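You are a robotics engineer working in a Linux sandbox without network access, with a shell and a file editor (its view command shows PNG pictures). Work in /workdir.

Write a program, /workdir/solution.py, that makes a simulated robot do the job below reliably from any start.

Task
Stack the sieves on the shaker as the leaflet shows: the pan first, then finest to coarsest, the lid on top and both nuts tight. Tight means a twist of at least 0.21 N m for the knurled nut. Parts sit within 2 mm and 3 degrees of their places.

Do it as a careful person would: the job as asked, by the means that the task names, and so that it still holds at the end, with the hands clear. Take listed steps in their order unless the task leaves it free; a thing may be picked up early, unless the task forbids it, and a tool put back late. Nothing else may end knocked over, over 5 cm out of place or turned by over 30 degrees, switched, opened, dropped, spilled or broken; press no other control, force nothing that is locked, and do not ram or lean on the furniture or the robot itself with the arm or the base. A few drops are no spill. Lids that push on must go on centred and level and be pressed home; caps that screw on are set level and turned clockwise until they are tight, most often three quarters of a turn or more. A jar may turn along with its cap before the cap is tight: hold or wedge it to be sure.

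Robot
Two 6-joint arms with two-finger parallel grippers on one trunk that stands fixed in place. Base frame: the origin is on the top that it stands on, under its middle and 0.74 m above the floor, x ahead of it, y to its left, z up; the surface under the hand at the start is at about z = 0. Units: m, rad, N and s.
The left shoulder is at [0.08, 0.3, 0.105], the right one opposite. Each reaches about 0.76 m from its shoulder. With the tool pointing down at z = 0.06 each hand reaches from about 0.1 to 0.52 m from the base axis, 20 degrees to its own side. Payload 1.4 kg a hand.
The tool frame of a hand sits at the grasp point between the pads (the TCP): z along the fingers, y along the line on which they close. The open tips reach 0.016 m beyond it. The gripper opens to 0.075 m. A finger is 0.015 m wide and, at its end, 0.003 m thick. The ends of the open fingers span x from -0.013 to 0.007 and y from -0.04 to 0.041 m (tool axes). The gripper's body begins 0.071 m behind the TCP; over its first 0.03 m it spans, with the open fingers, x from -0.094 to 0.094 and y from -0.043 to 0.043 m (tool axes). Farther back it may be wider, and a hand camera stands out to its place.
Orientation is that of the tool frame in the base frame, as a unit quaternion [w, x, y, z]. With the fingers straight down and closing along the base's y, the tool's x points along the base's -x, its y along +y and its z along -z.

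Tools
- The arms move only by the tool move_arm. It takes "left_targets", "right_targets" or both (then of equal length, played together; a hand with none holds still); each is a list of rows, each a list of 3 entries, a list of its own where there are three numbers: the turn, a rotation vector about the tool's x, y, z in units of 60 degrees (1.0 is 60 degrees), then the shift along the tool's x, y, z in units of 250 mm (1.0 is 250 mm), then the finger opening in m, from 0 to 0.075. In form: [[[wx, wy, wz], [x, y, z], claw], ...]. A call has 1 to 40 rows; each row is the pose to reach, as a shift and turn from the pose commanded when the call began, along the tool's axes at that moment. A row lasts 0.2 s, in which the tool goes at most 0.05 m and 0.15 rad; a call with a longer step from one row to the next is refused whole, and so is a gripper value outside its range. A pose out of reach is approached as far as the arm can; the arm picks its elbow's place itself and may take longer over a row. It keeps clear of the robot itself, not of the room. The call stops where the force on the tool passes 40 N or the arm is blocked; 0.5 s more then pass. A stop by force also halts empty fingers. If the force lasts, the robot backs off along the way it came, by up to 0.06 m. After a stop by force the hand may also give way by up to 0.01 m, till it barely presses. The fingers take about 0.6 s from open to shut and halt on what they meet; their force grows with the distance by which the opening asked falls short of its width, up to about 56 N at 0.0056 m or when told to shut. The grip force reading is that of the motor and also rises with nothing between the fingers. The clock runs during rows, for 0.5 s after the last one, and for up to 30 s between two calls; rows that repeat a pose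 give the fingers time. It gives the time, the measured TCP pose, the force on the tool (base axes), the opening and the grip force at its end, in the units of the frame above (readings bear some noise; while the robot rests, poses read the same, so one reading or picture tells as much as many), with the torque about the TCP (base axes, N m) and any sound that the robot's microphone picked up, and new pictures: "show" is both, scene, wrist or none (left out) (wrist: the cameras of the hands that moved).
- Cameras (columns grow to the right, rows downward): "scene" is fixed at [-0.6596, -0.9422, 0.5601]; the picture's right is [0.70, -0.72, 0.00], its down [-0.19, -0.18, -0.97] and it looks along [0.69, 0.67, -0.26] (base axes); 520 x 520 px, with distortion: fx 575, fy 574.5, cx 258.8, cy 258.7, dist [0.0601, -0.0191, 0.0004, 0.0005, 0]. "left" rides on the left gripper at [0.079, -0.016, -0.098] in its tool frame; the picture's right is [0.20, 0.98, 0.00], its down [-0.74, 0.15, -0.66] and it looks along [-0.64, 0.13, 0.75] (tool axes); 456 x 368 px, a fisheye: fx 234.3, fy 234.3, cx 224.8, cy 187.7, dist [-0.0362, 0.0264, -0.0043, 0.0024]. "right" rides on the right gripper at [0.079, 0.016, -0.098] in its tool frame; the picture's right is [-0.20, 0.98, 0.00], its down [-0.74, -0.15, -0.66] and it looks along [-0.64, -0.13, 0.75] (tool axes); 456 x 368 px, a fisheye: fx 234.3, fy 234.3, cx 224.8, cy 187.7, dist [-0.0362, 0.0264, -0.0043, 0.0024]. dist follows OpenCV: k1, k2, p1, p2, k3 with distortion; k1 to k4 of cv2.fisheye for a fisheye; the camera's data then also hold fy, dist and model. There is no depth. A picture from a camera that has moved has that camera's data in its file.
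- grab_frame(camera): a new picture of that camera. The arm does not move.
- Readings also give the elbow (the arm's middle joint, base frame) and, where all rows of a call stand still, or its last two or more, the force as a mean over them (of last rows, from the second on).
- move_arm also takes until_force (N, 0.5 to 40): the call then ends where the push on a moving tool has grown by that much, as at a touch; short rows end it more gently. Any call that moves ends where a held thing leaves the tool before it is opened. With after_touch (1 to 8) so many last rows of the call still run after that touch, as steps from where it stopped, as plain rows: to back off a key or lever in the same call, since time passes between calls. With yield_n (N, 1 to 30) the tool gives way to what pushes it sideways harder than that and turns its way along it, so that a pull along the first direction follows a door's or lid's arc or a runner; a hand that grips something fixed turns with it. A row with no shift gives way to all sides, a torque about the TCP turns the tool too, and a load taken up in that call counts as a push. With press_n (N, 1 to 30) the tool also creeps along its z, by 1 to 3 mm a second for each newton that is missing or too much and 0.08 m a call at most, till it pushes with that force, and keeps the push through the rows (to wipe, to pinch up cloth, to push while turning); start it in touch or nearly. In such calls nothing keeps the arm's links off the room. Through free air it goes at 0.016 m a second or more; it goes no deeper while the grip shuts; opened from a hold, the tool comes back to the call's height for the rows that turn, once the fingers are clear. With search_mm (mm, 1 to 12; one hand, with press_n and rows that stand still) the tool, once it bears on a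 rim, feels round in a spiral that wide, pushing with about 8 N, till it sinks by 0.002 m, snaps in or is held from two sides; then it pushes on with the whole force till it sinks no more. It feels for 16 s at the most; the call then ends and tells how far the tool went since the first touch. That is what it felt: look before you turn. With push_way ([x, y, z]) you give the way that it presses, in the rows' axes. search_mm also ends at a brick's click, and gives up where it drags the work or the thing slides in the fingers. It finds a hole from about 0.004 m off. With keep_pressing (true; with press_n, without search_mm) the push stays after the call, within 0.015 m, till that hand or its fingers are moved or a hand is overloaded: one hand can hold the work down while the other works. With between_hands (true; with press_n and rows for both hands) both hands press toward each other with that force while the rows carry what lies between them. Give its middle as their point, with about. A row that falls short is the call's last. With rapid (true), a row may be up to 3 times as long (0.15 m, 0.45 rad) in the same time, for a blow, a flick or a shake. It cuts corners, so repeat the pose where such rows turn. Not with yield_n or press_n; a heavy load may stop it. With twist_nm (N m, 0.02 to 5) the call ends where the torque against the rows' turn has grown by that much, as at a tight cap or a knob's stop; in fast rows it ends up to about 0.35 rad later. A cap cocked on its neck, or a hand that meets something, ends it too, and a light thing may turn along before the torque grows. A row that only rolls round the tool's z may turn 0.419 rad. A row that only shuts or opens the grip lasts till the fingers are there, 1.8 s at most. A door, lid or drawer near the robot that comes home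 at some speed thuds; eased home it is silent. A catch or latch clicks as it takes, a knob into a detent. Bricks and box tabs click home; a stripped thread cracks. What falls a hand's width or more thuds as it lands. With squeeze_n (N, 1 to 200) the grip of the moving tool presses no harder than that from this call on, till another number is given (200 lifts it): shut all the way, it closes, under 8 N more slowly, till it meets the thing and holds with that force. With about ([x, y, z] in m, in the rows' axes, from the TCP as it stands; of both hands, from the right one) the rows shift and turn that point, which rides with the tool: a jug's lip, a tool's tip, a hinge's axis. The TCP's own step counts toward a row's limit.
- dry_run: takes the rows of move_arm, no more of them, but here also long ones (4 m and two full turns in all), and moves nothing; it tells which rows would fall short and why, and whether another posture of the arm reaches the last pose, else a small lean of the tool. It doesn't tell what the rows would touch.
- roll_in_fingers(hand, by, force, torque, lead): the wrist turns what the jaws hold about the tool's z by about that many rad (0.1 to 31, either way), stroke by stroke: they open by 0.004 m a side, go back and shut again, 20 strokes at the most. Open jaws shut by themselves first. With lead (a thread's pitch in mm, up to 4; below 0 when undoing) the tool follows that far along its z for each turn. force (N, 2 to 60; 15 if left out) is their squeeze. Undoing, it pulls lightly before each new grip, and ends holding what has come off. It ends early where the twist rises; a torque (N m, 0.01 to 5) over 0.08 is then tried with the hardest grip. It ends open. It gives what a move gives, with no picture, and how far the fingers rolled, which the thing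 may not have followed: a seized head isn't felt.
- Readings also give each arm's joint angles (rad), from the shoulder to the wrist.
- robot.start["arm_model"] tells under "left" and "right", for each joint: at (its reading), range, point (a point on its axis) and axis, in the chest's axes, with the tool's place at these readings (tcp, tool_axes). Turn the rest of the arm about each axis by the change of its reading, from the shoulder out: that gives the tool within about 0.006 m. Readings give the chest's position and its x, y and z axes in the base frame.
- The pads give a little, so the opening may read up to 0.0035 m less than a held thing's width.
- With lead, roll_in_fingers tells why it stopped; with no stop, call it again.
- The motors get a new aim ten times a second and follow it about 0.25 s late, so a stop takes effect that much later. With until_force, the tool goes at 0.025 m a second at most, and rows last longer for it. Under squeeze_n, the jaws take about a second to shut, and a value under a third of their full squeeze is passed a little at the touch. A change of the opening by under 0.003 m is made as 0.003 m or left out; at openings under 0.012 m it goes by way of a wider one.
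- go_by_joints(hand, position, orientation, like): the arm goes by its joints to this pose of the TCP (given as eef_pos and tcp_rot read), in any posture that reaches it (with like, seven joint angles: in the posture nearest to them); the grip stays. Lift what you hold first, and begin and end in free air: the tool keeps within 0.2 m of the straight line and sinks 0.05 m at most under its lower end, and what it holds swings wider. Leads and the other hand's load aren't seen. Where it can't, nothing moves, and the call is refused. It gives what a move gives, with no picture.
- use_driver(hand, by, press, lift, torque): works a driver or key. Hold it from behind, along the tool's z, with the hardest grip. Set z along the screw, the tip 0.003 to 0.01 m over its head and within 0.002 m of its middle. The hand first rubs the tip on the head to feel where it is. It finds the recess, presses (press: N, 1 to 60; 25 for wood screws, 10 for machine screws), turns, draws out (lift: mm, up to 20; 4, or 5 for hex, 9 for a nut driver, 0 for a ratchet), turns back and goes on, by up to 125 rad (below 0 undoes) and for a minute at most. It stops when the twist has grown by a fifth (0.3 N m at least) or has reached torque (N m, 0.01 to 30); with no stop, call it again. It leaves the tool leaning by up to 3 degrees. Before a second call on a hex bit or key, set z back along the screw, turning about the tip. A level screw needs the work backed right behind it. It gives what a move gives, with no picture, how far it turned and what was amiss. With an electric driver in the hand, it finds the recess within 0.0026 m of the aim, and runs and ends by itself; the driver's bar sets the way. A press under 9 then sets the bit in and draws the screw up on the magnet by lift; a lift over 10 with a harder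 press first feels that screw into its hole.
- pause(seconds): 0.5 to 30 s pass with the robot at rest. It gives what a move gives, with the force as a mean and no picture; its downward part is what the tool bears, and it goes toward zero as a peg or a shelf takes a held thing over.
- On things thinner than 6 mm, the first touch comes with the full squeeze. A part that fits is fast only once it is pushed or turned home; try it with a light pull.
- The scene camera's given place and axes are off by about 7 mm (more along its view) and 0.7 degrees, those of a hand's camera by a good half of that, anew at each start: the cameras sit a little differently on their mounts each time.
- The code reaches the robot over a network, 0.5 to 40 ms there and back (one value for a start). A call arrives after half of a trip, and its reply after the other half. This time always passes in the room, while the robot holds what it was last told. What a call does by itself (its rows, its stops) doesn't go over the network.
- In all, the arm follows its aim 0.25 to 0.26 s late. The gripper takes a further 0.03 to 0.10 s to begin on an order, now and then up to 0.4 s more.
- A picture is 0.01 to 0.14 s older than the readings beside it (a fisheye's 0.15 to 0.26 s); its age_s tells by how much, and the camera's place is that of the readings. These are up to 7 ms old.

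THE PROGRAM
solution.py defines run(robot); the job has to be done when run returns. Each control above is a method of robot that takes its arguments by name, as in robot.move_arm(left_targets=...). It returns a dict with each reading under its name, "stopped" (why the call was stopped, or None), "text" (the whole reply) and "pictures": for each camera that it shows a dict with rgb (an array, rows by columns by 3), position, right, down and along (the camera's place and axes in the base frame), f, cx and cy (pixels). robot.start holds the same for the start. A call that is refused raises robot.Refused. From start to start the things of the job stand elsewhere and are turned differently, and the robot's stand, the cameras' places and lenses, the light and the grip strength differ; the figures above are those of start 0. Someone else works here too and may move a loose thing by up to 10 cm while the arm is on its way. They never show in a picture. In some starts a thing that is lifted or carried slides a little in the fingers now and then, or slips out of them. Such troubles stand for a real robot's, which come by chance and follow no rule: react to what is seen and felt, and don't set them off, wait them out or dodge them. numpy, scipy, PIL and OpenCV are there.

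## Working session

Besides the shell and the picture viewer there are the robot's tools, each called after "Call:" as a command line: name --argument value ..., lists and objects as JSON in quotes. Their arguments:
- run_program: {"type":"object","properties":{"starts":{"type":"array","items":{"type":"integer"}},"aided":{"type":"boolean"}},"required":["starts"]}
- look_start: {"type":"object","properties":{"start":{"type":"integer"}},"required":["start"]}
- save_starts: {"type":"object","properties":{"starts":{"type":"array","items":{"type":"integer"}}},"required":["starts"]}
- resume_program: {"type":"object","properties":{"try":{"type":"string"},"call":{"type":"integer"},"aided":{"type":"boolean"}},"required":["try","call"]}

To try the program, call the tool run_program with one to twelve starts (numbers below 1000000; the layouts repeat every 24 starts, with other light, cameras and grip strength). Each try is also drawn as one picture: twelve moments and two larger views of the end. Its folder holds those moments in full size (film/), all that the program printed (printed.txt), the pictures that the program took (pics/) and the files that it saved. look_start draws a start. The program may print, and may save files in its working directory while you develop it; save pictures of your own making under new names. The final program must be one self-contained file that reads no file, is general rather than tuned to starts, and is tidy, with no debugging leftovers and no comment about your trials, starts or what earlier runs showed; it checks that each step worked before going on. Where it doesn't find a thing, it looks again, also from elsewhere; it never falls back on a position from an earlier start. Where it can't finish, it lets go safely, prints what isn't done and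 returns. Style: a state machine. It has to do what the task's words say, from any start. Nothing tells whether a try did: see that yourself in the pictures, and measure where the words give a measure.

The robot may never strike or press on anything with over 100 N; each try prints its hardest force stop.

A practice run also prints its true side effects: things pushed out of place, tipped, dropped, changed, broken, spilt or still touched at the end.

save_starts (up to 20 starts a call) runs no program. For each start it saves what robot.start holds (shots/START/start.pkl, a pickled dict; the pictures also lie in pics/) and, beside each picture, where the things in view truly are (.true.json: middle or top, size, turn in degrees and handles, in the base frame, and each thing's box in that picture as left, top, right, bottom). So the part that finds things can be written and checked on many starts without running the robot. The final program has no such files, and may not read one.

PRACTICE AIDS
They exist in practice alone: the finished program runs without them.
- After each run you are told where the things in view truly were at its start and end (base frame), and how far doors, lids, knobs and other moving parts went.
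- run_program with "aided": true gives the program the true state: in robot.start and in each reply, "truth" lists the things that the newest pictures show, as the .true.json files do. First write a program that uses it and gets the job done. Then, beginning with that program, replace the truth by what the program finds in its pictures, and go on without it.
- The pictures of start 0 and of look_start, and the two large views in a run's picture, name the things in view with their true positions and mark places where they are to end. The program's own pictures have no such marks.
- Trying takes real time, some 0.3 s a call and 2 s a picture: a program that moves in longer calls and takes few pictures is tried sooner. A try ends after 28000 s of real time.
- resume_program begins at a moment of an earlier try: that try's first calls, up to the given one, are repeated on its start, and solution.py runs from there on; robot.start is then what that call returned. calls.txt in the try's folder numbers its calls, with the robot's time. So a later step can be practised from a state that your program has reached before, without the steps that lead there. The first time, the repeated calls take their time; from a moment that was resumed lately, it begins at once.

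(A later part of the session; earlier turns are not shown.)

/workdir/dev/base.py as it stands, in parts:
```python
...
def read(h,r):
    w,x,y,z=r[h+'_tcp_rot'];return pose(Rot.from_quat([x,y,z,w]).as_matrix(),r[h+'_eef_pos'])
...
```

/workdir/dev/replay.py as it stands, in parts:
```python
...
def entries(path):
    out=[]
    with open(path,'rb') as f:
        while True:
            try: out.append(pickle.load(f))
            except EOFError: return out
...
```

```bash
cd /workdir; cat dev/src/70_job.py; cat dev/logger.py dev/x21.py
```

```text
# ------------------------------------------------------------------ the job

EVERYTHING = PARTS + ['shaker']
SIGHTS = [(0.3, -1.0), (0.36, -0.3), (0.34, 0.45), (0.2, 0.8)]  # distance from an arm's base, and bearing outward
MORE_SIGHTS = [(0.2, -1.2), (0.2, -0.5), (0.45, -0.8), (0.48, -0.3), (0.45, 0.2), (0.3, -1.45), (0.33, 0.95), (0.2, 0.2)]
SLID = np.array([0.0025, 0.001, 0.0025, 0.02, 0.06, 0.02])  # how a part may have shifted in the fingers
LET_GO = np.array([0.0015, 0.0015, 0.0015, 0.025, 0.025, 0.015])  # how it may have shifted as they opened
SEATED = np.array([0.0006, 0.0006, 0.0004, 0.003, 0.003, 0.005])
MOST_SETBACKS, MOST_TRIES = 30, 10


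def sight(side, distance, outward):
    return arm_base(side)[:2] + distance * np.array([np.cos(outward), SIDES[side] * np.sin(outward)])


def vantage(side, point):
    """The stance from which an arm has a good view of a point on the table."""
    heading = bearing(side, point)
    out = np.clip(length(point - arm_base(side)[:2]) - 0.08, 0.17, 0.42)
    height, tilt = (np.interp(out, (0.17, 0.22, 0.42), values) for values in ((0.15, 0.17, 0.19), (0.06, 0.35, 0.5)))
    return np.r_[arm_base(side)[:2] + out * np.array([np.cos(heading), np.sin(heading)]), height, heading, tilt]


class Job:
    """The state machine: each state does one step, checks it and returns the next state."""

    def __init__(self, robot):
        self.robot = robot
        self.world = World({side: read_joints(robot.start, side) for side in SIDES})
        self.eyes = Eyes(robot, self.world)
        self.arms = {side: Arm(robot, self.world, side) for side in SIDES}
        self.arm = self.arms['left']  # the one at work
        self.parked = set()
        self.plan = None
        self.seated = {}  # part: the rod that it is on, or 0
        self.tight = set()
        self.tries = dict.fromkeys(PARTS, 0)  # how often a part was gone for
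        self.misses = 0  # how often the held part did not go into its seat
        self.setbacks = 0

    def run(self):
        state = self.wake
        while state:
            try:
                state = state()
            except (Setback, self.robot.Refused) as trouble:
                print(f'Setback in {state.__name__}: {trouble}')
                self.setbacks += 1
                state = self.recover if self.setbacks < MOST_SETBACKS else self.give_up

    # -------------------------------------------------------------- looking and getting about

    def look(self, wanted=()):
        return self.eyes.look(self.arm.side, self.arm.gap, wanted)

    def watch(self, name, spread):
        """Measure a part that may have shifted; returns whether it was seen."""
        for scale in (1, 3):
            self.world.loosen(name, scale * spread)
            if name in self.look():
                return True
        return False

    def space(self, side):
        return Space(self.world, side, self.world.standing())

    def planner(self, name, ignore=()):
        idle = {side: self.world.joints[side] if side in self.parked else backward(side, stance_pose(self.berth(side)))
                for side in SIDES}
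        return Planner(self.world, name, idle, ignore)

    def is_clear(self, side, stance):
        return self.space(side).clearance(stance_pose([stance]), self.arms[side].opening)[0] > 0.02

    def go(self, stance):
        arm = self.arm
        load = [(name, self.world.in_tool(name)) for name in self.world.holder]
        route = self.space(arm.side).route(stance_of(arm.tool), stance, max(arm.gap, arm.opening), *load)
        if route is None:
            raise Setback('there is no clear way')
        self.parked.discard(arm.side)
        arm.travel(route)

    def berth(self, side):
        """Where an arm waits, out of the other one's way."""
        space = Space(self.world, side, self.world.standing())
        space.other = []
        stances = np.array([vantage(side, sight(side, 0.2, outward)) for outward in (0.8, 0.6, 0.4, 0.2, 0)])
        return stances[space.clearance(stance_pose(stances), 0.075).clip(max=0.025).argmax()]

    def park(self, side):
        if side not in self.parked:
            self.arm = self.arms[side]
            self.go(self.berth(side))
            self.parked.add(side)
            self.look(EVERYTHING)

    def use(self, side):
        self.park(other(side))
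        self.arm = self.arms[side]
        return self.arm

    def look_round(self, sights, wanted):
        """Look at one (side, point) after the other until all wanted things are found."""
        for side, point in sights:
            if not self.eyes.lost & set(wanted):
                break
            if self.is_clear(side, vantage(side, point)):
                self.use(side).opening = 0.075 if self.arms[side].opening > 0.07 else 0.02
                self.go(vantage(side, point))
                self.look(EVERYTHING)

    # -------------------------------------------------------------- measuring the held part against its place

    def target(self):
        """The pose at which the plan is to leave its part."""
        plan = self.plan
        if plan.spot is not None:
            return shift([*plan.spot, 0])
        seat = self.world.pose('shaker') @ seat_in_shaker(plan.name, plan.rod)
        if plan.name in RINGS[1:]:
            seat[:2, 3] = (seat[:2, 3] + self.world.pose(RINGS[RINGS.index(plan.name) - 1])[:2, 3]) / 2
        return seat

    def tool_at(self, offset):
        """The tool pose that brings the held part to an offset (in the shaker's axes) from its target."""
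        plan = self.plan
        target = shift(self.world.pose('shaker')[:3, :3] @ offset) @ self.target()
        grasp = inverse(self.world.in_tool(plan.name))
        spin = wrap(plan.place_heading - stance_of(target @ grasp)[3])
        if plan.name == 'lid' and plan.spot is None:
            spin = np.pi * round(spin / np.pi)
        return target @ turn(Z, spin) @ grasp

    def misfit(self):
        """How far the part is beside its target and above it, and how much it leans."""
        off = inverse(self.target()) @ self.world.pose(self.plan.name)
        aside = length(off[:2, 3])
        if self.plan.name == 'lid' and self.plan.spot is None:
            aside = length(carry(off, [(ROD_Y, 0, 0), (-ROD_Y, 0, 0)])[:, :2].__abs__() - (ROD_Y, 0)).max()
        return aside, off[2, 3], lean_of(off)

    def is_home(self, slack):
        aside, above, lean = self.misfit()
        if self.plan.name in NUTS:
            return aside < 0.003 * slack and above < 0.004 and lean < 0.2
        return aside < 0.002 * slack and abs(above) < 0.002 * slack and lean < 0.035 * slack

    def is_gripping(self):
        return self.arm.opening == 0 and abs(self.arm.gap - handling(self.plan.name).width) < 0.002 + 0.1 * self.arm.gap

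    def check_load(self):
        """Measure how the part lies in the fingers; returns whether that still suits the plan."""
        name = self.plan.name
        if not self.is_gripping() or not self.watch(name, SLID):
            raise Setback(f'the {name} is not in the fingers as it should be')
        grasp = inverse(self.world.in_tool(name))
        slid = step_between(holding(np.eye(4), stance_of(grasp)[3], self.plan.grasp), grasp)
        return length(slid[3:]) < 0.25 and abs(slid[2]) < (0.007 if name in NUTS else 0.013)

    # -------------------------------------------------------------- states: finding the things

    def wake(self):
        for side, arm in self.arms.items():
            self.eyes.look(side, arm.gap, EVERYTHING, self.robot.start['pictures'][side])
            arm.anchor()
        return self.draw_back

    def draw_back(self):
        """Bring both hands in towards the robot, with the fingers narrow where they start close to the rods."""
        for side, self.arm in self.arms.items():
            if self.space(side).clearance(self.arm.tool[None], self.arm.gap)[0] < 0.03:
                self.arm.grip(0.02)
            self.go(vantage(side, sight(side, 0.2, 0)))
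            self.arm.grip(0.075)
            self.look(EVERYTHING)
        return self.survey

    def survey(self):
        self.look_round([(side, sight(side, *place)) for places in (SIGHTS, MORE_SIGHTS) for side in SIDES for place in places],
                        EVERYTHING)
        return self.choose

    def find(self):
        """Look for the missing things, first where they were last seen."""
        wanted = ['shaker'] if 'shaker' in self.eyes.lost else self.next_parts()
        places = [self.world.pose(name)[:2, 3] for name in wanted + UNNAMED if name in self.world.known]
        sights = [(side, place + step) for place in places for side in SIDES for step in ((0, 0), (-0.08, 0.05), (0.08, -0.05))
                  if length(place - arm_base(side)[:2]) < 0.55]
        sights += [(side, sight(side, *place)) for side in SIDES for place in SIGHTS + MORE_SIGHTS]
        self.look_round(sights, wanted)
        if set(wanted) <= self.eyes.lost:
            print(f'The {wanted[0]} is nowhere to be seen.')
            return self.give_up
        return self.choose

    def next_parts(self):
        waiting = [name for name in PARTS if name not in self.seated]
        return waiting if set(waiting) <= set(NUTS) else waiting[:1]

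    def choose(self):
        """Decide on the next part and on how to take it."""
        if not self.next_parts():
            return self.next_nut
        seen = [name for name in self.next_parts() if name not in self.eyes.lost]
        if not seen or 'shaker' in self.eyes.lost:
            return self.find
        rods = [rod for rod in (1, -1) if rod not in self.seated.values()] if seen[0] in NUTS else [0]
        plans = [self.planner(name).best(rods) for name in seen if self.tries[name] < MOST_TRIES]
        self.plan = max(filter(None, plans), key=lambda plan: plan.ease - 0.3 * (plan.spot is not None), default=None)
        if self.plan is None:
            print(f'The {seen[0]} cannot be brought to its place.')
            return self.give_up
        self.tries[self.plan.name] += 1
        return self.approach

    # -------------------------------------------------------------- states: moving one part

    def approach(self):
        """Go over the part and make sure that it is still there."""
        plan, how = self.plan, handling(self.plan.name)
        arm = self.use(plan.side)
        arm.opening = how.opening
        planned = self.world.pose(plan.name)
        self.go(stance_of(shift(way_up(planned)[-1]) @ holding(planned, plan.heading, plan.grasp)))
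        if plan.name not in self.look(EVERYTHING):
            self.eyes.lost.add(plan.name)
            return self.choose
        moved = step_between(planned, self.world.pose(plan.name))
        if length(moved[:3]) > 0.012 or plan.name == 'lid' and abs(wrap(moved[5], np.pi)) > 0.12:
            return self.choose
        return self.take

    def take(self):
        plan, arm, how = self.plan, self.arm, handling(self.plan.name)
        above = rise(0.025) @ holding(self.world.pose(plan.name), plan.heading, plan.grasp)
        arm.move(above)
        arm.settle(above, tries=1)
        if plan.name not in self.look():
            raise Setback(f'the {plan.name} is not where it was')
        arm.ease(blend(arm.tool, holding(self.world.pose(plan.name), plan.heading, plan.grasp), 5), 4)
        arm.grip(0, how.squeeze)
        if not self.is_gripping():
            raise Setback(f'the fingers missed the {plan.name}')
        self.world.attach(plan.name, arm.side, [0.001, 0.002, 0.001, 0.01, 0.01, 0.02])
        self.eyes.fixed.discard(plan.name)
        self.misses = 0
        return self.lift

    def lift(self):
        """Raise the part straight up, clear of the table or of the seat that it missed."""
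        name = self.plan.name
        pose, shaker = self.world.pose(name), self.world.pose('shaker')
        height = LIFT
        if length(pose[:2, 3] - shaker[:2, 3]) < 0.09:
            height = seat_in_shaker(name)[2, 3] + way_in(name)[1, 2]
        if height > pose[2, 3] + 0.004:
            self.arm.move(rise(height - pose[2, 3]) @ self.arm.tool)
        return self.carry if self.check_load() else self.put_aside

    def put_aside(self):
        """The part lies badly in the fingers, so put it down to take it anew."""
        if self.plan.spot is None:
            self.plan = self.planner(self.plan.name).aside(self.plan) or self.plan
        return self.carry

    def carry(self):
        if self.plan.spot is not None:
            self.go(stance_of(self.tool_at(LIFT * UP)))
            self.check_load()
            return self.set_down
        front, over, _ = way_in(self.plan.name)
        if self.misfit()[0] > 0.015:
            self.go(stance_of(self.tool_at(front)))
            if not self.check_load() and self.planner(self.plan.name).aside(self.plan):
                return self.put_aside
            self.arm.move(self.tool_at(front), 0.05)
        self.arm.move(self.tool_at(over), 0.05)
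        return self.line_up

    def set_down(self):
        self.arm.move(self.tool_at(0.015 * UP))
        self.check_load()
        self.arm.ease(blend(self.arm.tool, self.tool_at(-0.004 * UP), 5), 4)
        return self.let_go

    def line_up(self):
        """Hold the part just over its seat and correct until the camera finds it centred."""
        hover = handling(self.plan.name).hover * UP
        self.check_load()
        self.arm.move(self.tool_at(hover))
        for round_ in range(6):
            self.arm.settle(self.tool_at(hover), tries=2)
            self.check_load()
            aside, _, lean = self.misfit()
            if aside < 0.0009 + 0.0003 * round_ and lean < (0.1 if self.plan.name in NUTS else 0.025):
                return self.lower
        raise Setback(f'the {self.plan.name} could not be lined up')

    def lower(self):
        """Let the part down into its seat, in stages so that a catch is noticed early."""
        arm, name = self.arm, self.plan.name
        for height in {'lid': (0.028, -0.005)}.get(name, (-0.002,) if name in NUTS else (-0.007,)):
            goal = self.tool_at(height * UP)
            arm.ease(blend(arm.tool, goal, int(length(goal[:3, 3] - arm.tool[:3, 3]) / 0.003) + 2), 4)
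            if arm.tool[2, 3] - goal[2, 3] > 0.006 - min(height, 0):
                break
        self.check_load()
        if self.is_home(slack=1.5):
            return self.let_go
        self.misses += 1
        if self.misses > 4:
            raise Setback(f'the {name} does not go into its seat')
        return self.lift

    def let_go(self):
        """Take the load off the arm, open, rise clear and look at what was left."""
        arm, plan = self.arm, self.plan
        arm.ease(arm.tool, 3, 1.0)
        self.world.detach(plan.name, [0] * 6)
        self.eyes.fixed.add(plan.name)
        arm.grip(handling(plan.name).release)
        here = arm.tool
        arm.ease(blend(here, rise(0.012) @ here, 3), 2)
        arm.move(rise(0.04 if plan.spot is None else LIFT) @ here)
        seen = self.watch(plan.name, LET_GO)
        if seen and plan.spot is None and self.is_home(slack=1):
            self.seat(plan.name, plan.rod)
        else:
            self.eyes.fixed.discard(plan.name)
            if not seen:
                self.eyes.lost.add(plan.name)
        return self.choose

    def seat(self, name, rod):
        print(f'The {name} is in its place.')
        self.seated[name] = rod
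        self.world.derive(name, lambda state: self.world.pose('shaker', state) @ seat_in_shaker(name, rod), SEATED)

    # -------------------------------------------------------------- states: the nuts

    def next_nut(self):
        waiting = [name for name in NUTS if name not in self.tight]
        if not waiting:
            return self.finish
        self.plan = self.planner(waiting[0], RINGS + ['lid']).strokes()
        if self.plan is None:
            print(f'No hand can turn the {waiting[0]}.')
            return self.give_up
        return self.reach_nut

    def reach_nut(self):
        plan, arm = self.plan, self.use(self.plan.side)
        arm.opening = NUT_HANDLING.release
        self.go(stance_of(rise(0.03) @ holding(self.world.pose(plan.name), plan.heading, plan.grasp)))
        self.look()
        tool = holding(self.world.pose(plan.name), plan.heading, plan.grasp)
        arm.settle(rise(0.02) @ tool, tries=1)
        arm.ease(blend(arm.tool, tool, 5), 4)
        return self.turn_nut

    def turn_nut(self):
        return self.finish

    # -------------------------------------------------------------- states: setbacks and the end

    def recover(self):
        """Find out what the hand holds after a setback, and get it clear."""
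        arm = self.arm
        arm.anchor()
        for name in list(self.world.holder):
            if self.is_gripping() and self.watch(name, SLID):
                return self.lift
            self.world.detach(name, [0.01] * 6)
            self.eyes.lost.add(name)
        if arm.opening == 0:
            arm.grip(handling(self.plan.name).opening)
        higher = rise(0.04) @ arm.tool
        here, there = self.space(arm.side).clearance(np.array([arm.tool, higher]), arm.opening)
        if here < 0.025 and there > here:
            arm.move(higher)
        self.look(EVERYTHING)
        return self.choose

    def give_up(self):
        return None

    def finish(self):
        for side in SIDES:
            self.park(side)
        return None


def run(robot):
    Job(robot).run()


# ---- development only
import pickle,copy,time
np.set_printoptions(precision=4,suppress=True,linewidth=200)
TNAME={'sieve pan':'pan','clamp lid':'lid'};TRUTH=[None];TAG=[''];NOW=[0];JOB=[None];COUNT=[0]
def dump(f,e):
    with open(f,'ab') as h: pickle.dump(e,h)
def note(*a):
    with open('notes.txt','a') as f: print(f'{NOW[0]:6.1f}',*a,file=f)
_look=Eyes.look
def look(self,side,gap,wanted=(),picture=None):
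    truth=self.robot.start.get('truth')
    if picture is None:
        r=self.robot.grab_frame(camera=side);picture=r['pictures'][side];truth=r.get('truth');NOW[0]=r.get('t') or NOW[0]
    W=copy.deepcopy(self.world.__dict__)
    e=dict(side=side,gap=gap,wanted=list(wanted),truth=truth,t=NOW[0],world=W,eyes={k:copy.deepcopy(v) for k,v in self.__dict__.items() if k not in('robot','world')},tag=TAG[0],
           pic={k:(cv2.imencode('.png',v)[1].tobytes() if k=='rgb' else v) for k,v in picture.items()})
    before=set(self.lost);fits=_look(self,side,gap,wanted,picture);job=JOB[0]
    e['fits']={n:dict(f.__dict__) for n,f in fits.items()};e['after']={n:self.world.pose(n) for n in self.world.known};e['lost']=set(self.lost);e['tool']=self.world.tool(side)
    dump('log.pkl',e);TRUTH[0]=truth;s=''
    if job and job.plan and job.plan.name in self.world.known:
        n=job.plan.name;P=self.world.pose(n);t=true_thing(n,P[:3,3])
        if TAG[0] in('line_up','lower','let_go'): a,b,c=job.misfit();o=job.world.pose(n)[:2,3]-job.target()[:2,3];s+=f' | off {1000*o[0]:.1f},{1000*o[1]:.1f} aside {1000*a:.1f} up {1000*b:.1f} lean {np.degrees(c):.1f}'
        if t: s+=f" | true {np.array(t['centre'])} yaw {t['yaw']} tilt {t.get('tilt')}"
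    note(f'look{COUNT[0]}',side[0],' '.join(f'{n[:3]}:{f.score:.2f}/{f.surprise:.0f}' for n,f in fits.items()),('LOST '+str(self.lost-before-set(UNNAMED))) if self.lost-before-set(UNNAMED) else '',s);COUNT[0]+=1
    return fits
Eyes.look=look
def true_thing(name,near):
    c=[t for t in TRUTH[0] or [] if TNAME.get(t['name'],t['name'])==('knurled nut' if name in NUTS else name)]
    return min(c,key=lambda t:length(np.array(t['centre'])-near)) if c else None
_take=Arm.take_in
def take_in(self,reply):
    _take(self,reply);NOW[0]=reply.get('t') or NOW[0];TRUTH[0]=reply.get('truth') or TRUTH[0]
    dump('replies.pkl',dict({k:v for k,v in reply.items() if k!='pictures'},side=self.side,tag=TAG[0],command=self.command,tool=self.tool))
    if reply.get('stopped'): note('STOPPED',reply['stopped'])
Arm.take_in=take_in
def traced(name):
    f=getattr(Job,name)
    def g(self):
        JOB[0]=self;TAG[0]=name;p=self.plan
        note('>',name,*((p.name,p.side,f'tilt {stance_of(p.grasp)[4]:.2f} h {p.heading:.2f}->{p.place_heading:.2f} ease {p.ease:.2f}',p.rod,p.spot) if name in('approach','reach_nut') else ()))
        try: return f(self)
        except Exception as e: note('EXC',repr(e));raise
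    g.__name__=name;setattr(Job,name,g)
for _n in 'wake draw_back survey find choose approach take lift put_aside carry set_down line_up lower let_go next_nut reach_nut turn_nut leave_nut inspect recover give_up finish'.split():
    if hasattr(Job,_n): traced(_n)
def turn_nut(self):
    plan,arm=self.plan,self.arm;TAG[0]='turn';over=0
    axis=self.world.pose(plan.name);total=0;sq=10
    for k in range(40):
        axis[2,3]=max(THREAD_START-total/(2*np.pi)*.00125,.227)
        tools=holding(axis,np.linspace(plan.heading,plan.place_heading,15),plan.grasp)
        arm.grip(0,sq);h0=stance_of(arm.tool)[3];g=arm.gap;e0=step_between(tools[0],arm.tool)[:3]*1000
        st=arm.follow(tools);h1=stance_of(arm.tool)[3];total+=h0-h1;r=arm.reply;t=true_thing(plan.name,axis[:3,3]);e1=step_between(tools[-1],arm.tool)[:3]*1000
        note(k,sq,f'gap {g} {arm.gap} gf',r[arm.side+'_grasp_force'],f'turned {np.degrees(h0-h1):.1f} lag {np.degrees(h1-plan.place_heading):.1f}',e0.round(1),e1.round(1),r[arm.side+'_ft_torque'],r[arm.side+'_wrist_force'],st,t and (t['centre'][2],t['yaw']),r.get('sound'))
        arm.grip(.045)
        if t and t['centre'][2]<.2352:
            over+=1;sq=[10,10,10,10,10,15,20,25,30,40][min(over,9)]
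            if over>8: break
        arm.follow(tools[::-1])
        if k%6==0: self.world.loosen(plan.name,[0,0,.002,0,0,0]);self.look()
    arm.move(rise(.04)@arm.tool);self.world.loosen(plan.name,[0,0,.002,0,0,0]);self.look();self.tight.add(plan.name)
    return self.next_nut
Job.turn_nut=turn_nut
```

```bash
cd /workdir; for f in dev/t40.py dev/t41.py dev/t42.py dev/t37.py dev/x22.py dev/replay.py dev/show2.py dev/t34.py; do echo "== $f"; cat $f; done
```

```text
== dev/t40.py
exec(open('/workdir/dev/replay.py').read())
import re
from collections import Counter
D=pickle.load(open('runs/020_start0/dry.pkl','rb'));why=Counter();rows=[]
def parts(S,op):
    T=stance_pose(S);q=backward('left',T);balls=hand_balls('left',op);hand=carry(T,balls[:,:3]);links=[carry(f,b[:,:3]) for f,b in zip(link_frames('left',q),LINK_BALLS)]
    own=(length(hand[:,:,None]-links[0][:,None])-balls[:,3,None]).min((1,2))-.05
    def post(px,py,r,top):
        aside=np.hypot(hand[...,0]-px,hand[...,1]-py)-r;ab=hand[...,2]-top
        d=np.hypot(aside.clip(0),ab.clip(0))+np.minimum(np.maximum(aside,ab),0)-balls[:,3];return d.min(1),d.argmin(1)
    return own,post(.06,.3,.055,.14),post(-.01,0,.07,1)
for i,(S,op,t) in enumerate(D):
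    m=re.search(r'\(row (\d+): ([^;]*);',t);why[m and m[2]]+=1
    k=int(m[1])-1 if m else len(S)-1
    own,(b,bi),(tr,ti)=parts(S,op);rows.append((i%3==2,bool(m),own[k],b[k],bi[k],tr[k],ti[k],S[k],k))
print(why)
for trunk in (False,True):
    a=[r for r in rows if r[0]==trunk and r[1]];print('trunk' if trunk else 'base',len(a),'min clearance pct',np.percentile([min(r[2],r[3],r[5]) for r in a],[0,10,50,90,100]))
    for r in sorted(a,key=lambda r:-min(r[2],r[3],r[5]))[:14]: print('  own %.3f base %.3f(%d) trunk %.3f(%d)'%r[2:7],r[7].round(2),r[8])
    a=[r for r in rows if r[0]==trunk and not r[1]];print('  free',len(a),np.sort([min(r[2],r[3],r[5]) for r in a])[:8])
== dev/t41.py
exec(open('/workdir/dev/replay.py').read())
import re
from scipy.optimize import differential_evolution
D=pickle.load(open('runs/020_start0/dry.pkl','rb'));H=[];RAD=[];OWN=[];Y_=[];SS=[]
for i,(S,op,t) in enumerate(D):
    m=re.search(r'\(row (\d+): ([^;]*);',t)
    if m and 'body' not in m[2]: continue
    k=int(m[1])-1 if m else len(S)
    for j,y in ((k,1),(k-1,0)):
        if j<0 or j>=len(S) or k==0: continue
        T=stance_pose(S[j]);q=backward('left',T);b=hand_balls('left',op);hand=carry(T,b[:,:3]);up=carry(link_frames('left',q)[0],LINK_BALLS[0][:,:3])
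        H.append(hand);RAD.append(b[:,3]);OWN.append((length(hand[:,None]-up)-b[:,3,None]).min());Y_.append(y);SS.append(S[j])
H,RAD,OWN,Y_,SS=map(np.array,(H,RAD,OWN,Y_,SS))
def box(cx,cy,hx,hy,top):
    o=np.stack([abs(H[...,0]-cx)-hx,abs(H[...,1]-cy)-hy,H[...,2]-top],-1);return (length(o.clip(0))+np.minimum(o.max(-1),0)-RAD).min(1)
def post(px,py,r,top):
    a=np.hypot(H[...,0]-px,H[...,1]-py)-r;ab=H[...,2]-top;return (np.hypot(a.clip(0),ab.clip(0))+np.minimum(np.maximum(a,ab),0)-RAD).min(1)
def terms(p): return np.array([box(p[0],.3,p[1],p[2],p[3]),post(.06,.3,p[4],p[5]),OWN-p[6],box(p[7],0,p[8],p[9],p[10]),post(p[11],0,p[12],1)])
def cost(p):
    c=terms(p).min(0);return (np.where(Y_,3*c.clip(0),(-c).clip(0))).sum()
r=differential_evolution(cost,[(0,.1),(.03,.15),(.03,.15),(0,.06),(.02,.09),(.06,.2),(.0,.08),(-.05,.05),(.02,.12),(.02,.3),(0,.06),(-.08,.03),(0,.08)],seed=0,maxiter=120,popsize=10,tol=1e-3,polish=False)
print(r.x.round(3),r.fun);t=terms(r.x);c=t.min(0)
for k in range(5):
    m=t.argmin(0)==k;print(k,m.sum(),'short:',np.percentile(c[m&(Y_==1)],[0,50,90,100]).round(3) if (m&(Y_==1)).any() else '','free:',np.percentile(c[m&(Y_==0)],[0,10,50]).round(3) if (m&(Y_==0)).any() else '')
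== dev/t42.py
exec(open('/workdir/dev/replay.py').read())
import re
from scipy.optimize import differential_evolution
D=pickle.load(open('runs/020_start0/dry.pkl','rb'));H=[];RAD=[];OWN=[];Y_=[];SS=[]
for i,(S,op,t) in enumerate(D):
    m=re.search(r'\(row (\d+): ([^;]*);',t)
    if m and 'body' not in m[2]: continue
    k=int(m[1])-1 if m else len(S)
    for j,y in ((k,1),(k-1,0)):
        if j<0 or j>=len(S) or k==0: continue
        T=stance_pose(S[j]);q=backward('left',T);b=hand_balls('left',op);hand=carry(T,b[:,:3]);up=carry(link_frames('left',q)[0],LINK_BALLS[0][:,:3])
        H.append(hand);RAD.append(b[:,3]);OWN.append((length(hand[:,None]-up)-b[:,3,None]).min());Y_.append(y);SS.append(S[j])
H,RAD,OWN,Y_,SS=map(np.array,(H,RAD,OWN,Y_,SS))
def box(cx,cy,hx,hy,top):
    o=np.stack([abs(H[...,0]-cx)-hx,abs(H[...,1]-cy)-hy,H[...,2]-top],-1);return (length(o.clip(0))+np.minimum(o.max(-1),0)-RAD).min(1)
def post(px,py,r,top):
    a=np.hypot(H[...,0]-px,H[...,1]-py)-r;ab=H[...,2]-top;return (np.hypot(a.clip(0),ab.clip(0))+np.minimum(np.maximum(a,ab),0)-RAD).min(1)
from scipy.optimize import minimize
H=H.astype('f4');R0=RAD.copy();n=len(FINGER_BALLS);tip=np.zeros(RAD.shape[1]);tip[:4]=tip[n:n+4]=1;tip[4:7]=tip[n+4:n+7]=.7;cam=np.zeros_like(tip);cam[-1]=1
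def capsule(x,y,half,z,r): return (np.sqrt((H[...,0]-x)**2+(abs(H[...,1]-y)-half).clip(0)**2+(H[...,2]-z)**2)-r-RAD).min(1)
def terms(p):
    global RAD
    RAD=R0+p[12]*tip+p[13]*cam
    return np.array([capsule(.06,.3,p[0],p[1],p[2]),post(.06,.3,p[3],p[4]),OWN-p[5],post(p[6],0,p[7],p[8]),post(p[9],0,p[10],1)])
def cost(p):
    c=terms(p).min(0);return (np.where(Y_,3*c.clip(0),(-c).clip(0))).sum()
x=[.07,.0,.07,.07,.12,.045,-.0,.05,.06,-.02,.02,0,.005,.002]
for _ in range(3): r=minimize(cost,x,method='Nelder-Mead',options=dict(maxfev=2500,initial_simplex=np.vstack([x,x+.01*np.eye(14)]),adaptive=True));x=r.x
print(r.x.round(3),r.fun);t=terms(r.x);c=t.min(0)
for k in range(5):
    m=t.argmin(0)==k;print(k,m.sum(),'short:',np.percentile(c[m&(Y_==1)],[0,50,90,100]).round(3) if (m&(Y_==1)).any() else '','free:',np.percentile(c[m&(Y_==0)],[0,10,50]).round(3) if (m&(Y_==0)).any() else '')
== dev/t37.py
exec(open('/workdir/dev/replay.py').read())
rows=[]
for st in (0,15,16):
    R=entries(f'runs/019_start{st}/replies.pkl')
    for a,r,n in zip(R,R[1:],R[2:]):
        s=r['side']
        if n['side']!=s or r['command'] is None or abs(r['t']-a['t']-4.6)>.35 or r['tag'] not in('take','line_up') or s+'_mean force' in r and 0: continue
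        q=read_joints(r,s);gap=r[s+'_finger_gap'];kind='none' if r['tag']=='take' else 'ring' if gap<.004 else 'lid' if gap<.0258 else 'nut'
        T=forward(s,q);c=T[:3,3].copy()
        tr=[t for t in r['truth'] if length(np.array(t['centre'])-c)<.07 and t['centre'][2]>.03]
        if kind!='none' and tr: c=np.array(max(tr,key=lambda t:t['centre'][2])['centre'])+(c-r['tool'][:3,3])
        loc=carry(inverse(T),[c])
        J=np.array([(carry(forward(s,q+1e-6*e),loc)[0,2]-c[2])/1e-6 for e in np.eye(6)])
        rows.append((st,s,kind,np.degrees(q-n['command']),J,q,r['t']))
for key in sorted({(r[0],r[1],r[2]) for r in rows}):
    a=[r for r in rows if r[:3]==key];d=np.array([r[3] for r in a]);print(key,len(a),d.mean(0).round(2),d.std(0).round(2),np.mean([r[4] for r in a],0).round(3))
pickle.dump(rows,open('dev/sag.pkl','wb'))
for r in rows:
    if r[2]=='none': print(r[0],r[1][0],r[3].round(2),r[5].round(2))
== dev/x22.py
import pickle
def run(robot):
    w=World({s:read_joints(robot.start,s) for s in SIDES});a=Arm(robot,w,'left');a.anchor()
    a.travel(np.array([stance_of(a.tool),[.3,.3,.15,0,.2]]));rng=np.random.default_rng(0);out=[]
    while len(out)<330:
        kind=len(out)%3;z=rng.choice([.02,.03,.05,.09,.13,.17]);tilt=rng.uniform(-.25,.8);op=float(rng.choice([.028,.048,.075]))
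        if kind<2:
            b=rng.uniform(-1.9,1.4);P=arm_base('left')[:2]+np.outer(np.linspace(.26,.06,30),[np.cos(b),np.sin(b)])
        else:
            b=rng.uniform(-.6,1.1);P=np.outer(np.linspace(.26,.06,30),[np.cos(b),np.sin(b)])
        h=bearing('left',P)+rng.uniform(-1.7,1.7);S=np.c_[P,np.full(30,z),h,np.full(30,tilt)];T=stance_pose(S)
        room=joint_room(backward('left',T));n=np.argmax(np.r_[room,-1]<.03)
        if n<8: continue
        T=T[:n];moves=inverse(forward('left',a.command))@T
        rows=[[(s[3:]/(np.pi/3)).tolist(),(s[:3]/.25).tolist(),op] for s in step_between(np.eye(4),moves)]
        try: r=robot.dry_run(left_targets=rows);t=r['text']
        except robot.Refused as e: t='REFUSED '+str(e)
        out.append((S[:n],op,t))
    pickle.dump(out,open('dry.pkl','wb'))
    for o in out[:6]: print(o[2][:300])
== dev/replay.py
exec(open('/workdir/dev/lib.py').read())
import copy
def entries(path):
    out=[]
    with open(path,'rb') as f:
        while True:
            try: out.append(pickle.load(f))
            except EOFError: return out
def picture(e):
    p=dict(e['pic']);p['rgb']=cv2.imdecode(np.frombuffer(p['rgb'],np.uint8),1);return p
def restore(e):
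    w=World.__new__(World);w.__dict__.update(copy.deepcopy(e['world']))
    y=Eyes.__new__(Eyes);y.__dict__.update(copy.deepcopy(e['eyes']));y.world=w;y.robot=None
    if not hasattr(y,'levels'): y.levels={s:(y.gains[s],levelling_blur(picture(e))) for s in SIDES}
    return w,y
def view_of(e,w,y):
    side=e['side'];v=View(picture(e),*y.levels[side]);v.mask_hand(w.mount(side),e['gap'])
    balls=arm_balls(other(side),w.joints[other(side)]);v.mask_balls(carry(inverse(w.camera(side)),balls[:,:3]),balls[:,3]);y.place_blockers(v,side);return v
== dev/show2.py
# show2.py run:look ... [box=] [sc=] [cols=] [fit]
exec(open('/workdir/dev/replay.py').read())
opt=dict(a.split('=') for a in sys.argv[1:] if '=' in a);ims=[];box=tuple(map(int,opt['box'].split(','))) if 'box' in opt else None;sc=int(opt.get('sc',2));C={}
for a in sys.argv[1:]:
    if ':' not in a: continue
    d,k=a.split(':')
    if d not in C: C={d:entries('/workdir/runs/'+d+'/log.pkl')}
    e=C[d][int(k)];w,y=restore(e);v=view_of(e,w,y)
    ims.append(overlay(v,[(n,f['pose'],None) for n,f in e['fits'].items()] if 'fit' in sys.argv else [],sc,box,text=f"{a} {e['tag']} {e['side']}"))
tile(ims,int(opt.get('cols',2)))
== dev/t34.py
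exec(open('/workdir/dev/lib.py').read())
SH={0:(.368,.010),1:(.36,.105),2:(.320,.112),3:(.37,.207),4:(.374,.209),5:(.37,.01),6:(.369,-.184),7:(.374,.105),8:(.365,.062),9:(.37,.01),10:(.37,-.04),11:(.373,.11),12:(.374,.212),13:(.378,.109),14:(.36,.01),15:(.372,.31),16:(.369,-.091),17:(.37,.209),18:(.36,.01),19:(.37,.06),20:(.361,.103),21:(.38,-.09),22:(.355,.11),23:(.37,.01)}
def layout(st):
    T={};nuts=[]
    for f in glob.glob(f'/workdir/shots/{st}/pics/*.true.json'):
        tr=json.load(open(f));tr=tr if isinstance(tr,list) else tr.get('things',tr)
        for n,P in truth_poses(tr).items():
            if n in NUTS:
                if all(length(P[:2,3]-Q[:2,3])>.01 for Q in nuts): nuts.append(P)
            else: T[n]=P
    T.update(zip(NUTS,nuts));return T
def mkworld(st):
    w=World({s:np.zeros(6) for s in SIDES})
    for s in SIDES: w.joints[s]=backward(s,stance_pose(vantage(s,.8 if SH[st][1]>-.1 or s=='right' else .2)))
    for n,P in layout(st).items(): w.put(n,P,[0]*6);w.sites.append(P[:2,3])
    w.put('shaker',shift([*SH[st],0]),[0]*6);return w
if __name__=='__main__':
  for st in map(int,sys.argv[1:]):
    w=mkworld(st);rods=[1,-1];out=f'{st}:';t=time.time()
    for n in PARTS:
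        if n not in w.known: continue
        for k in range(3):
            p=Planner(w,n,w.joints).best(rods if n in NUTS else (0,))
            if p is None: out+=f' {n[:3]}:NONE';break
            out+=f' {n[:3]}:{p.side[0].upper()}{stance_of(p.grasp)[4]:.1f}/{p.ease:.1f}'+('' if p.spot is None else f'>{p.spot.round(2)}')
            if p.spot is None: break
            w.put(n,shift([*p.spot,0])@turn(Z,yaw_of(w.pose(n))+p.place_heading-p.heading),[0]*6)
        rod=p.rod if p else (rods[0] if n in NUTS else 0)
        w.put(n,w.pose('shaker')@seat_in_shaker(n,rod),[0]*6)
        if rod: rods.remove(rod)
    print(out,f'{time.time()-t:.0f}s',flush=True)
```

```bash
cd /workdir; export OMP_NUM_THREADS=1 OPENBLAS_NUM_THREADS=1; cat dev/lib.py; cat > /tmp/a.py <<'E'
exec(open('/workdir/dev/replay.py').read())
for st in (0,15,16,1):
    R=entries(f'runs/019_start{st}/replies.pkl')
    print(st,len(R))
    n=0
    for r in R:
        if any('reach' in k for k in r) or r.get('stopped'):
            n+=1
            if n<3: print({k:v for k,v in r.items() if k not in('truth','tool')})
E
python /tmp/a.py | cut -c1-2500; tail -5 runs/019_start0/calls.txt | cut -c1-300; ls runs/019_start0
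```

```text
import glob,pickle,json,time,sys,os
exec(compile(''.join(open(f).read() for f in sorted(glob.glob('/workdir/dev/src/*.py'))),'src','exec'))
np.set_printoptions(precision=4,suppress=True,linewidth=200)
def loadpic(path):
    p=json.load(open(path[:-4]+'.json'));p['rgb']=cv2.imread(path)[...,::-1].copy();return p
def overlay(v,items,sc=3,box=None,text=''):
    im=cv2.resize(np.clip(v.rgb,0,255).astype(np.uint8)[...,::-1],None,fx=sc,fy=sc,interpolation=cv2.INTER_CUBIC)
    for name,pose,edges in items:
        e=v.visible(name,pose,edges)
        if len(e)<2: continue
        px,n,st=v.project(e,pose);o,t=v.offsets(e,px,n,.8)
        for p,k in zip(px,t): cv2.circle(im,tuple(np.round(((p+.5)*sc-.5)*16).astype(int)),12,(0,255,0) if k>.45 else (0,0,255),-1,cv2.LINE_AA,4)
    if box: im=im[box[1]*sc:box[3]*sc,box[0]*sc:box[2]*sc].copy()
    cv2.putText(im,text,(5,15),0,.5,(255,0,255),1);return im
def tile(ims,cols,out='/workdir/view/a.png'):
    h=max(i.shape[0] for i in ims);w=max(i.shape[1] for i in ims);M=np.zeros((h*((len(ims)+cols-1)//cols),w*cols,3),np.uint8)
    for k,i in enumerate(ims): M[k//cols*h:k//cols*h+i.shape[0],k%cols*w:k%cols*w+i.shape[1]]=i
    cv2.imwrite(out,M)
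def getp(k): return globals()[k] if isinstance(k,str) else (CIRCLES.get(k[0]) or globals()[k[0]])[k[1]]
def setp(k,v):
    if isinstance(k,str): globals()[k]=v
    else: (CIRCLES.get(k[0]) or globals()[k[0]])[k[1]]=v
def tune(obs,free,reaches=(2.5,1.8,1.3,1,.8,.8),sd=.003,nominal=None):
    """obs: list of [view, [(name, T_world, edgefn or None)], camera pose inverse (world in cam), prior sd(6)] ; free: constants"""
    p0=np.array([getp(k) for k in free]);T0=nominal or [o[2].copy() for o in obs];n=len(free)
    for reach in reaches:
        H=np.eye(n)/sd**2;g=-(np.array([getp(k) for k in free])-p0)/sd**2;back=[];sc=[]
        for o,t0 in zip(obs,T0):
            v,items,T,ps=o;Hh=np.zeros((n+6,n+6));gg=np.zeros(n+6);tw=ts=1e-9
            for name,P,fn in items:
                pose=T@P;eye=inverse(pose)[:3,3];f=(lambda:thing_edges(name,eye)) if fn is None else fn
                e=f();m=v.shows(carry(pose,e[:,0]),name);e0=e[m]
                if len(e0)<5: continue
                px,nr,st=v.project(e0,pose);off,tr=v.offsets(e0,px,nr,reach);J=[]
                for k in free:
                    x=getp(k);setp(k,x+1e-7);e1=f();setp(k,x)
                    J.append(((v.pixels(carry(pose,e1[m][:,0]))-px)*nr).sum(1)/1e-7 if len(e1)==len(e) else 0*off)
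                M=v.motion(e0,pose,nr);M[:,3:]+=np.cross(pose[:3,3]-T[:3,3],M[:,:3]);J=np.c_[np.array(J).T.reshape(len(off),n),M];W=J.T*tr*np.minimum(st/3,1)/(1.2*reach)**2
                Hh+=W@J;gg+=W@off;tw+=tr@st;ts+=st.sum()
            S=np.linalg.inv(ps) if np.ndim(ps)==2 else np.diag(1/np.square(ps));Hh[n:,n:]+=S;gg[n:]-=S@step_between(t0,T);A=np.linalg.inv(Hh[n:,n:]);B=Hh[:n,n:]
            H+=Hh[:n,:n]-B@A@B.T;g+=gg[:n]-B@A@gg[n:];back.append((A,B,gg[n:]));sc.append(tw/ts)
        d=np.linalg.solve(H,g) if n else g
        for k,x in zip(free,d): setp(k,getp(k)+x)
        for o,(A,B,gg) in zip(obs,back): o[2]=nudge(o[2],A@(gg-B.T@d))
    e=np.sqrt(np.diag(np.linalg.inv(H))) if n else []
    print(' '.join(f"{k if isinstance(k,str) else k[0]+str(k[1])}={getp(k)*1000:.2f}({s*1000:.2f})" for k,s in zip(free,e)),'score %.2f..%.2f..%.2f'%(min(sc),np.median(sc),max(sc)))
    return sc
def world0(side,q):
    w=World({s:np.array(q) for s in SIDES})
    w.mean[w.slot['left','zero']]=np.radians([0,-.48,.75,-3,-.68,2.45]);w.mean[w.slot['right','zero']]=np.radians([.6,-.3,.5,-2,.4,1.2])
    w.mean[w.slot['left','base']]=[-.011,.0038,0];w.mean[w.slot['right','base']]=[-.005,0,0]
    w.mean[w.slot['left','mount']]=np.array([-2.6,0,-.2,-5,2.5,1.8])/1000;w.mean[w.slot['right','mount']]=np.array([1.7,-2.9,3.1,1,2.5,-6.4])/1000
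    return w
TNAME={'sieve pan':'pan','clamp lid':'lid'}
def truth_poses(truth):
    out={};nuts=list(NUTS)
    for t in truth:
        n=TNAME.get(t['name'],t['name'])
        if n=='knurled nut': n=nuts.pop(0)
        if n not in PARTS: continue
        h=NUT_H if n in NUTS else KNOB_TOP if n=='lid' else RING_H
        z=t['centre'][2]-h/2
        out[n]=upright([*t['centre'][:2],0 if abs(z)<.0015 else z,0,0,np.radians(t['yaw']) if n=='lid' else 0])
    return out
def pcov(pose,lat=.003,rot=.02): return np.diag([lat**2]*3+[rot**2]*3)
def circ(*names): return [(n,i) for n in names for i in (0,1)]
0 432
15 259
{'stopped': 'stopped in row 6 (left hand): the held thing left the tool; the commanded pose is now the measured one', 'text': "t: 387.0\nleft_eef_pos: [0.3853, 0.5753, 0.0897]\nleft_tcp_rot: [0.359, -0.264, 0.891, 0.09]\nleft_wrist_force: [0.4, -0.5, -0.6]\nleft_ft_torque: [-0.02, -0.02, 0.01]\nleft_finger_gap: 0.0\nleft_grasp_force: 43.7\nleft_joint angles: [-0.747, 0.127, 0.0, 1.972, 0.295, 1.424, -0.113]\nleft_elbow: [0.099, 0.337, 0.367]\nright_eef_pos: [0.1882, -0.4354, 0.1525]\nright_tcp_rot: [0.054, 0.39, 0.919, -0.032]\nright_wrist_force: [0.4, 0.4, -0.4]\nright_ft_torque: [-0.01, 0.01, 0.0]\nright_finger_gap: 0.0749\nright_grasp_force: 0.1\nright_joint angles: [-0.798, -0.265, 0.0, 1.932, 1.351, 1.59, 0.003]\nright_elbow: [0.0259, -0.265, 0.3599]\nleft joints allow a turn about the tool's z of: [1.92, -2.269]\nchest position: [-0.0, -0.0002, 0.105]\nchest axes: [[1.0, 0.0, 0.0], [0.0, 1.0, 0.0], [0.0, 0.0, 1.0]]\nstopped in row 6 (left hand): the held thing left the tool; the commanded pose is now the measured one", 't': 387.0, 'left_eef_pos': [0.3853, 0.5753, 0.0897], 'left_tcp_rot': [0.359, -0.264, 0.891, 0.09], 'left_wrist_force': [0.4, -0.5, -0.6], 'left_ft_torque':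 [-0.02, -0.02, 0.01], 'left_finger_gap': 0.0, 'left_grasp_force': 43.7, 'left_joint angles': [-0.747, 0.127, 0.0, 1.972, 0.295, 1.424, -0.113], 'left_elbow': [0.099, 0.337, 0.367], 'right_eef_pos': [0.1882, -0.4354, 0.1525], 'right_tcp_rot': [0.054, 0.39, 0.919, -0.032], 'right_wrist_force': [0.4, 0.4, -0.4], 'right_ft_torque': [-0.01, 0.01, 0.0], 'right_finger_gap': 0.0749, 'right_grasp_force': 0.1, 'right_joint angles': [-0.798, -0.265, 0.0, 1.932, 1.351, 1.59, 0.003], 'right_elbow': [0.0259, -0.265, 0.3599], "left joints allow a turn about the tool's z of": [1.92, -2.269], 'chest position': [-0.0, -0.0002, 0.105], 'chest axes': [[1.0, 0.0, 0.0], [0.0, 1.0, 0.0], [0.0, 0.0, 1.0]], 'stopped in row 6 (left hand)': 'the held thing left the tool; the commanded pose is now the measured one', 'side': 'left', 'tag': 'lift', 'command': array([ 0.7488,  0.2243,  2.1253,  0.034 , -0.1516, -0.116 ])}
{'stopped': None, 'text': "t: 926.5\nleft_eef_pos: [0.1648, 0.324, 0.0375]\nleft_tcp_rot: [0.029, -0.494, 0.869, 0.016]\nleft_wrist_force: [0.3, -0.2, -0.4]\nleft_ft_torque: [0.03, -0.04, 0.01]\nleft_finger_gap: 0.048\nleft_grasp_force: 0.1\nleft_joint angles: [-0.407, -0.555, 0.0, 2.562, 1.08, 1.611, 0.628]\nleft_elbow: [-0.0488, 0.2529, 0.3289]\nleft hand out of reach, approached as far as the arm can: row 7 (row 7: the arm would meet the robot's body; short by 0.02 m and 0.052 rad)\nright_eef_pos: [0.1883, -0.4355, 0.1526]\nright_tcp_rot: [0.054, 0.39, 0.919, -0.033]\nright_wrist_force: [0.1, 0.7, 0.0]\nright_ft_torque: [-0.03, -0.01, 0.01]\nright_finger_gap: 0.0749\nright_grasp_force: 0.0\nright_joint angles: [-0.796, -0.265, 0.0, 1.932, 1.351, 1.592, 0.005]\nright_elbow: [0.0249, -0.2648, 0.36]\nleft joints allow a turn about the tool's z of: [0.349, 0.0]\nchest position: [-0.0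, -0.0002, 0.105]\nchest axes: [[1.0, 0.0, 0.0], [0.0, 1.0, 0.0], [0.0, 0.0, 1.0]]", 't': 926.5, 'left_eef_pos': [0.1648, 0.324, 0.0375], 'left_tcp_rot': [0.029, -0.494, 0.869, 0.016], 'left_wrist_force': [0.3, -0.2, -0.4], 'left_ft_torque': [0.03, -0.04, 0.01], 'left_finger_gap': 0.048, 'left_grasp_force': 0.1, 'left_joint angles': [-0.407, -0.555, 0.0, 2.562, 1.08, 1.611, 0.628], 'left_elbow': [-0.0488, 0.2529, 0.3289], 'left hand out of reach, approached as far as the arm can': "row 7 (row 7: the arm would meet the robot's body; short by 0.02 m and 0.052 rad)", 'right_eef_pos': [0.1883, -0.4355, 0.1526], 'right_tcp_rot': [0.054, 0.39, 0.919, -0.033], 'right_wrist_force': [0.1, 0.7, 0.0], 'right_ft_torque': [-0.03, -0.01, 0.01], 'right_finger_gap': 0.0749, 'right_grasp_force': 0.0, 'right_joint angles': [-0.796, -0.265, 0.0, 1.932, 1.351, 1.592, 0.005], 'right_elbow': [0.0249, -0.2648, 0.36], "left joints allow a turn about the tool's z of": [0.349, 0.0], 'chest position': [-0.0, -0.0002, 0.105], 'chest axes': [[1.0, 0.0, 0.0], [0.0, 1.0, 0.0], [0.0, 0.0, 1.0]], 'side': 'left', 'tag': 'take', 'command': array([ 0.2576, -0.5176,  2.5149,  1.0948,  0.0551,  0.7478])}
16 264
1 101
711 1617.5 s grab_frame
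712 1622.7 s move_arm
713 1622.8 s grab_frame
714 1629.5 s move_arm
715 1629.6 s grab_frame
calls.txt
film
film.png
log.pkl
notes.txt
pics
printed.txt
replies.pkl
solution.py
```

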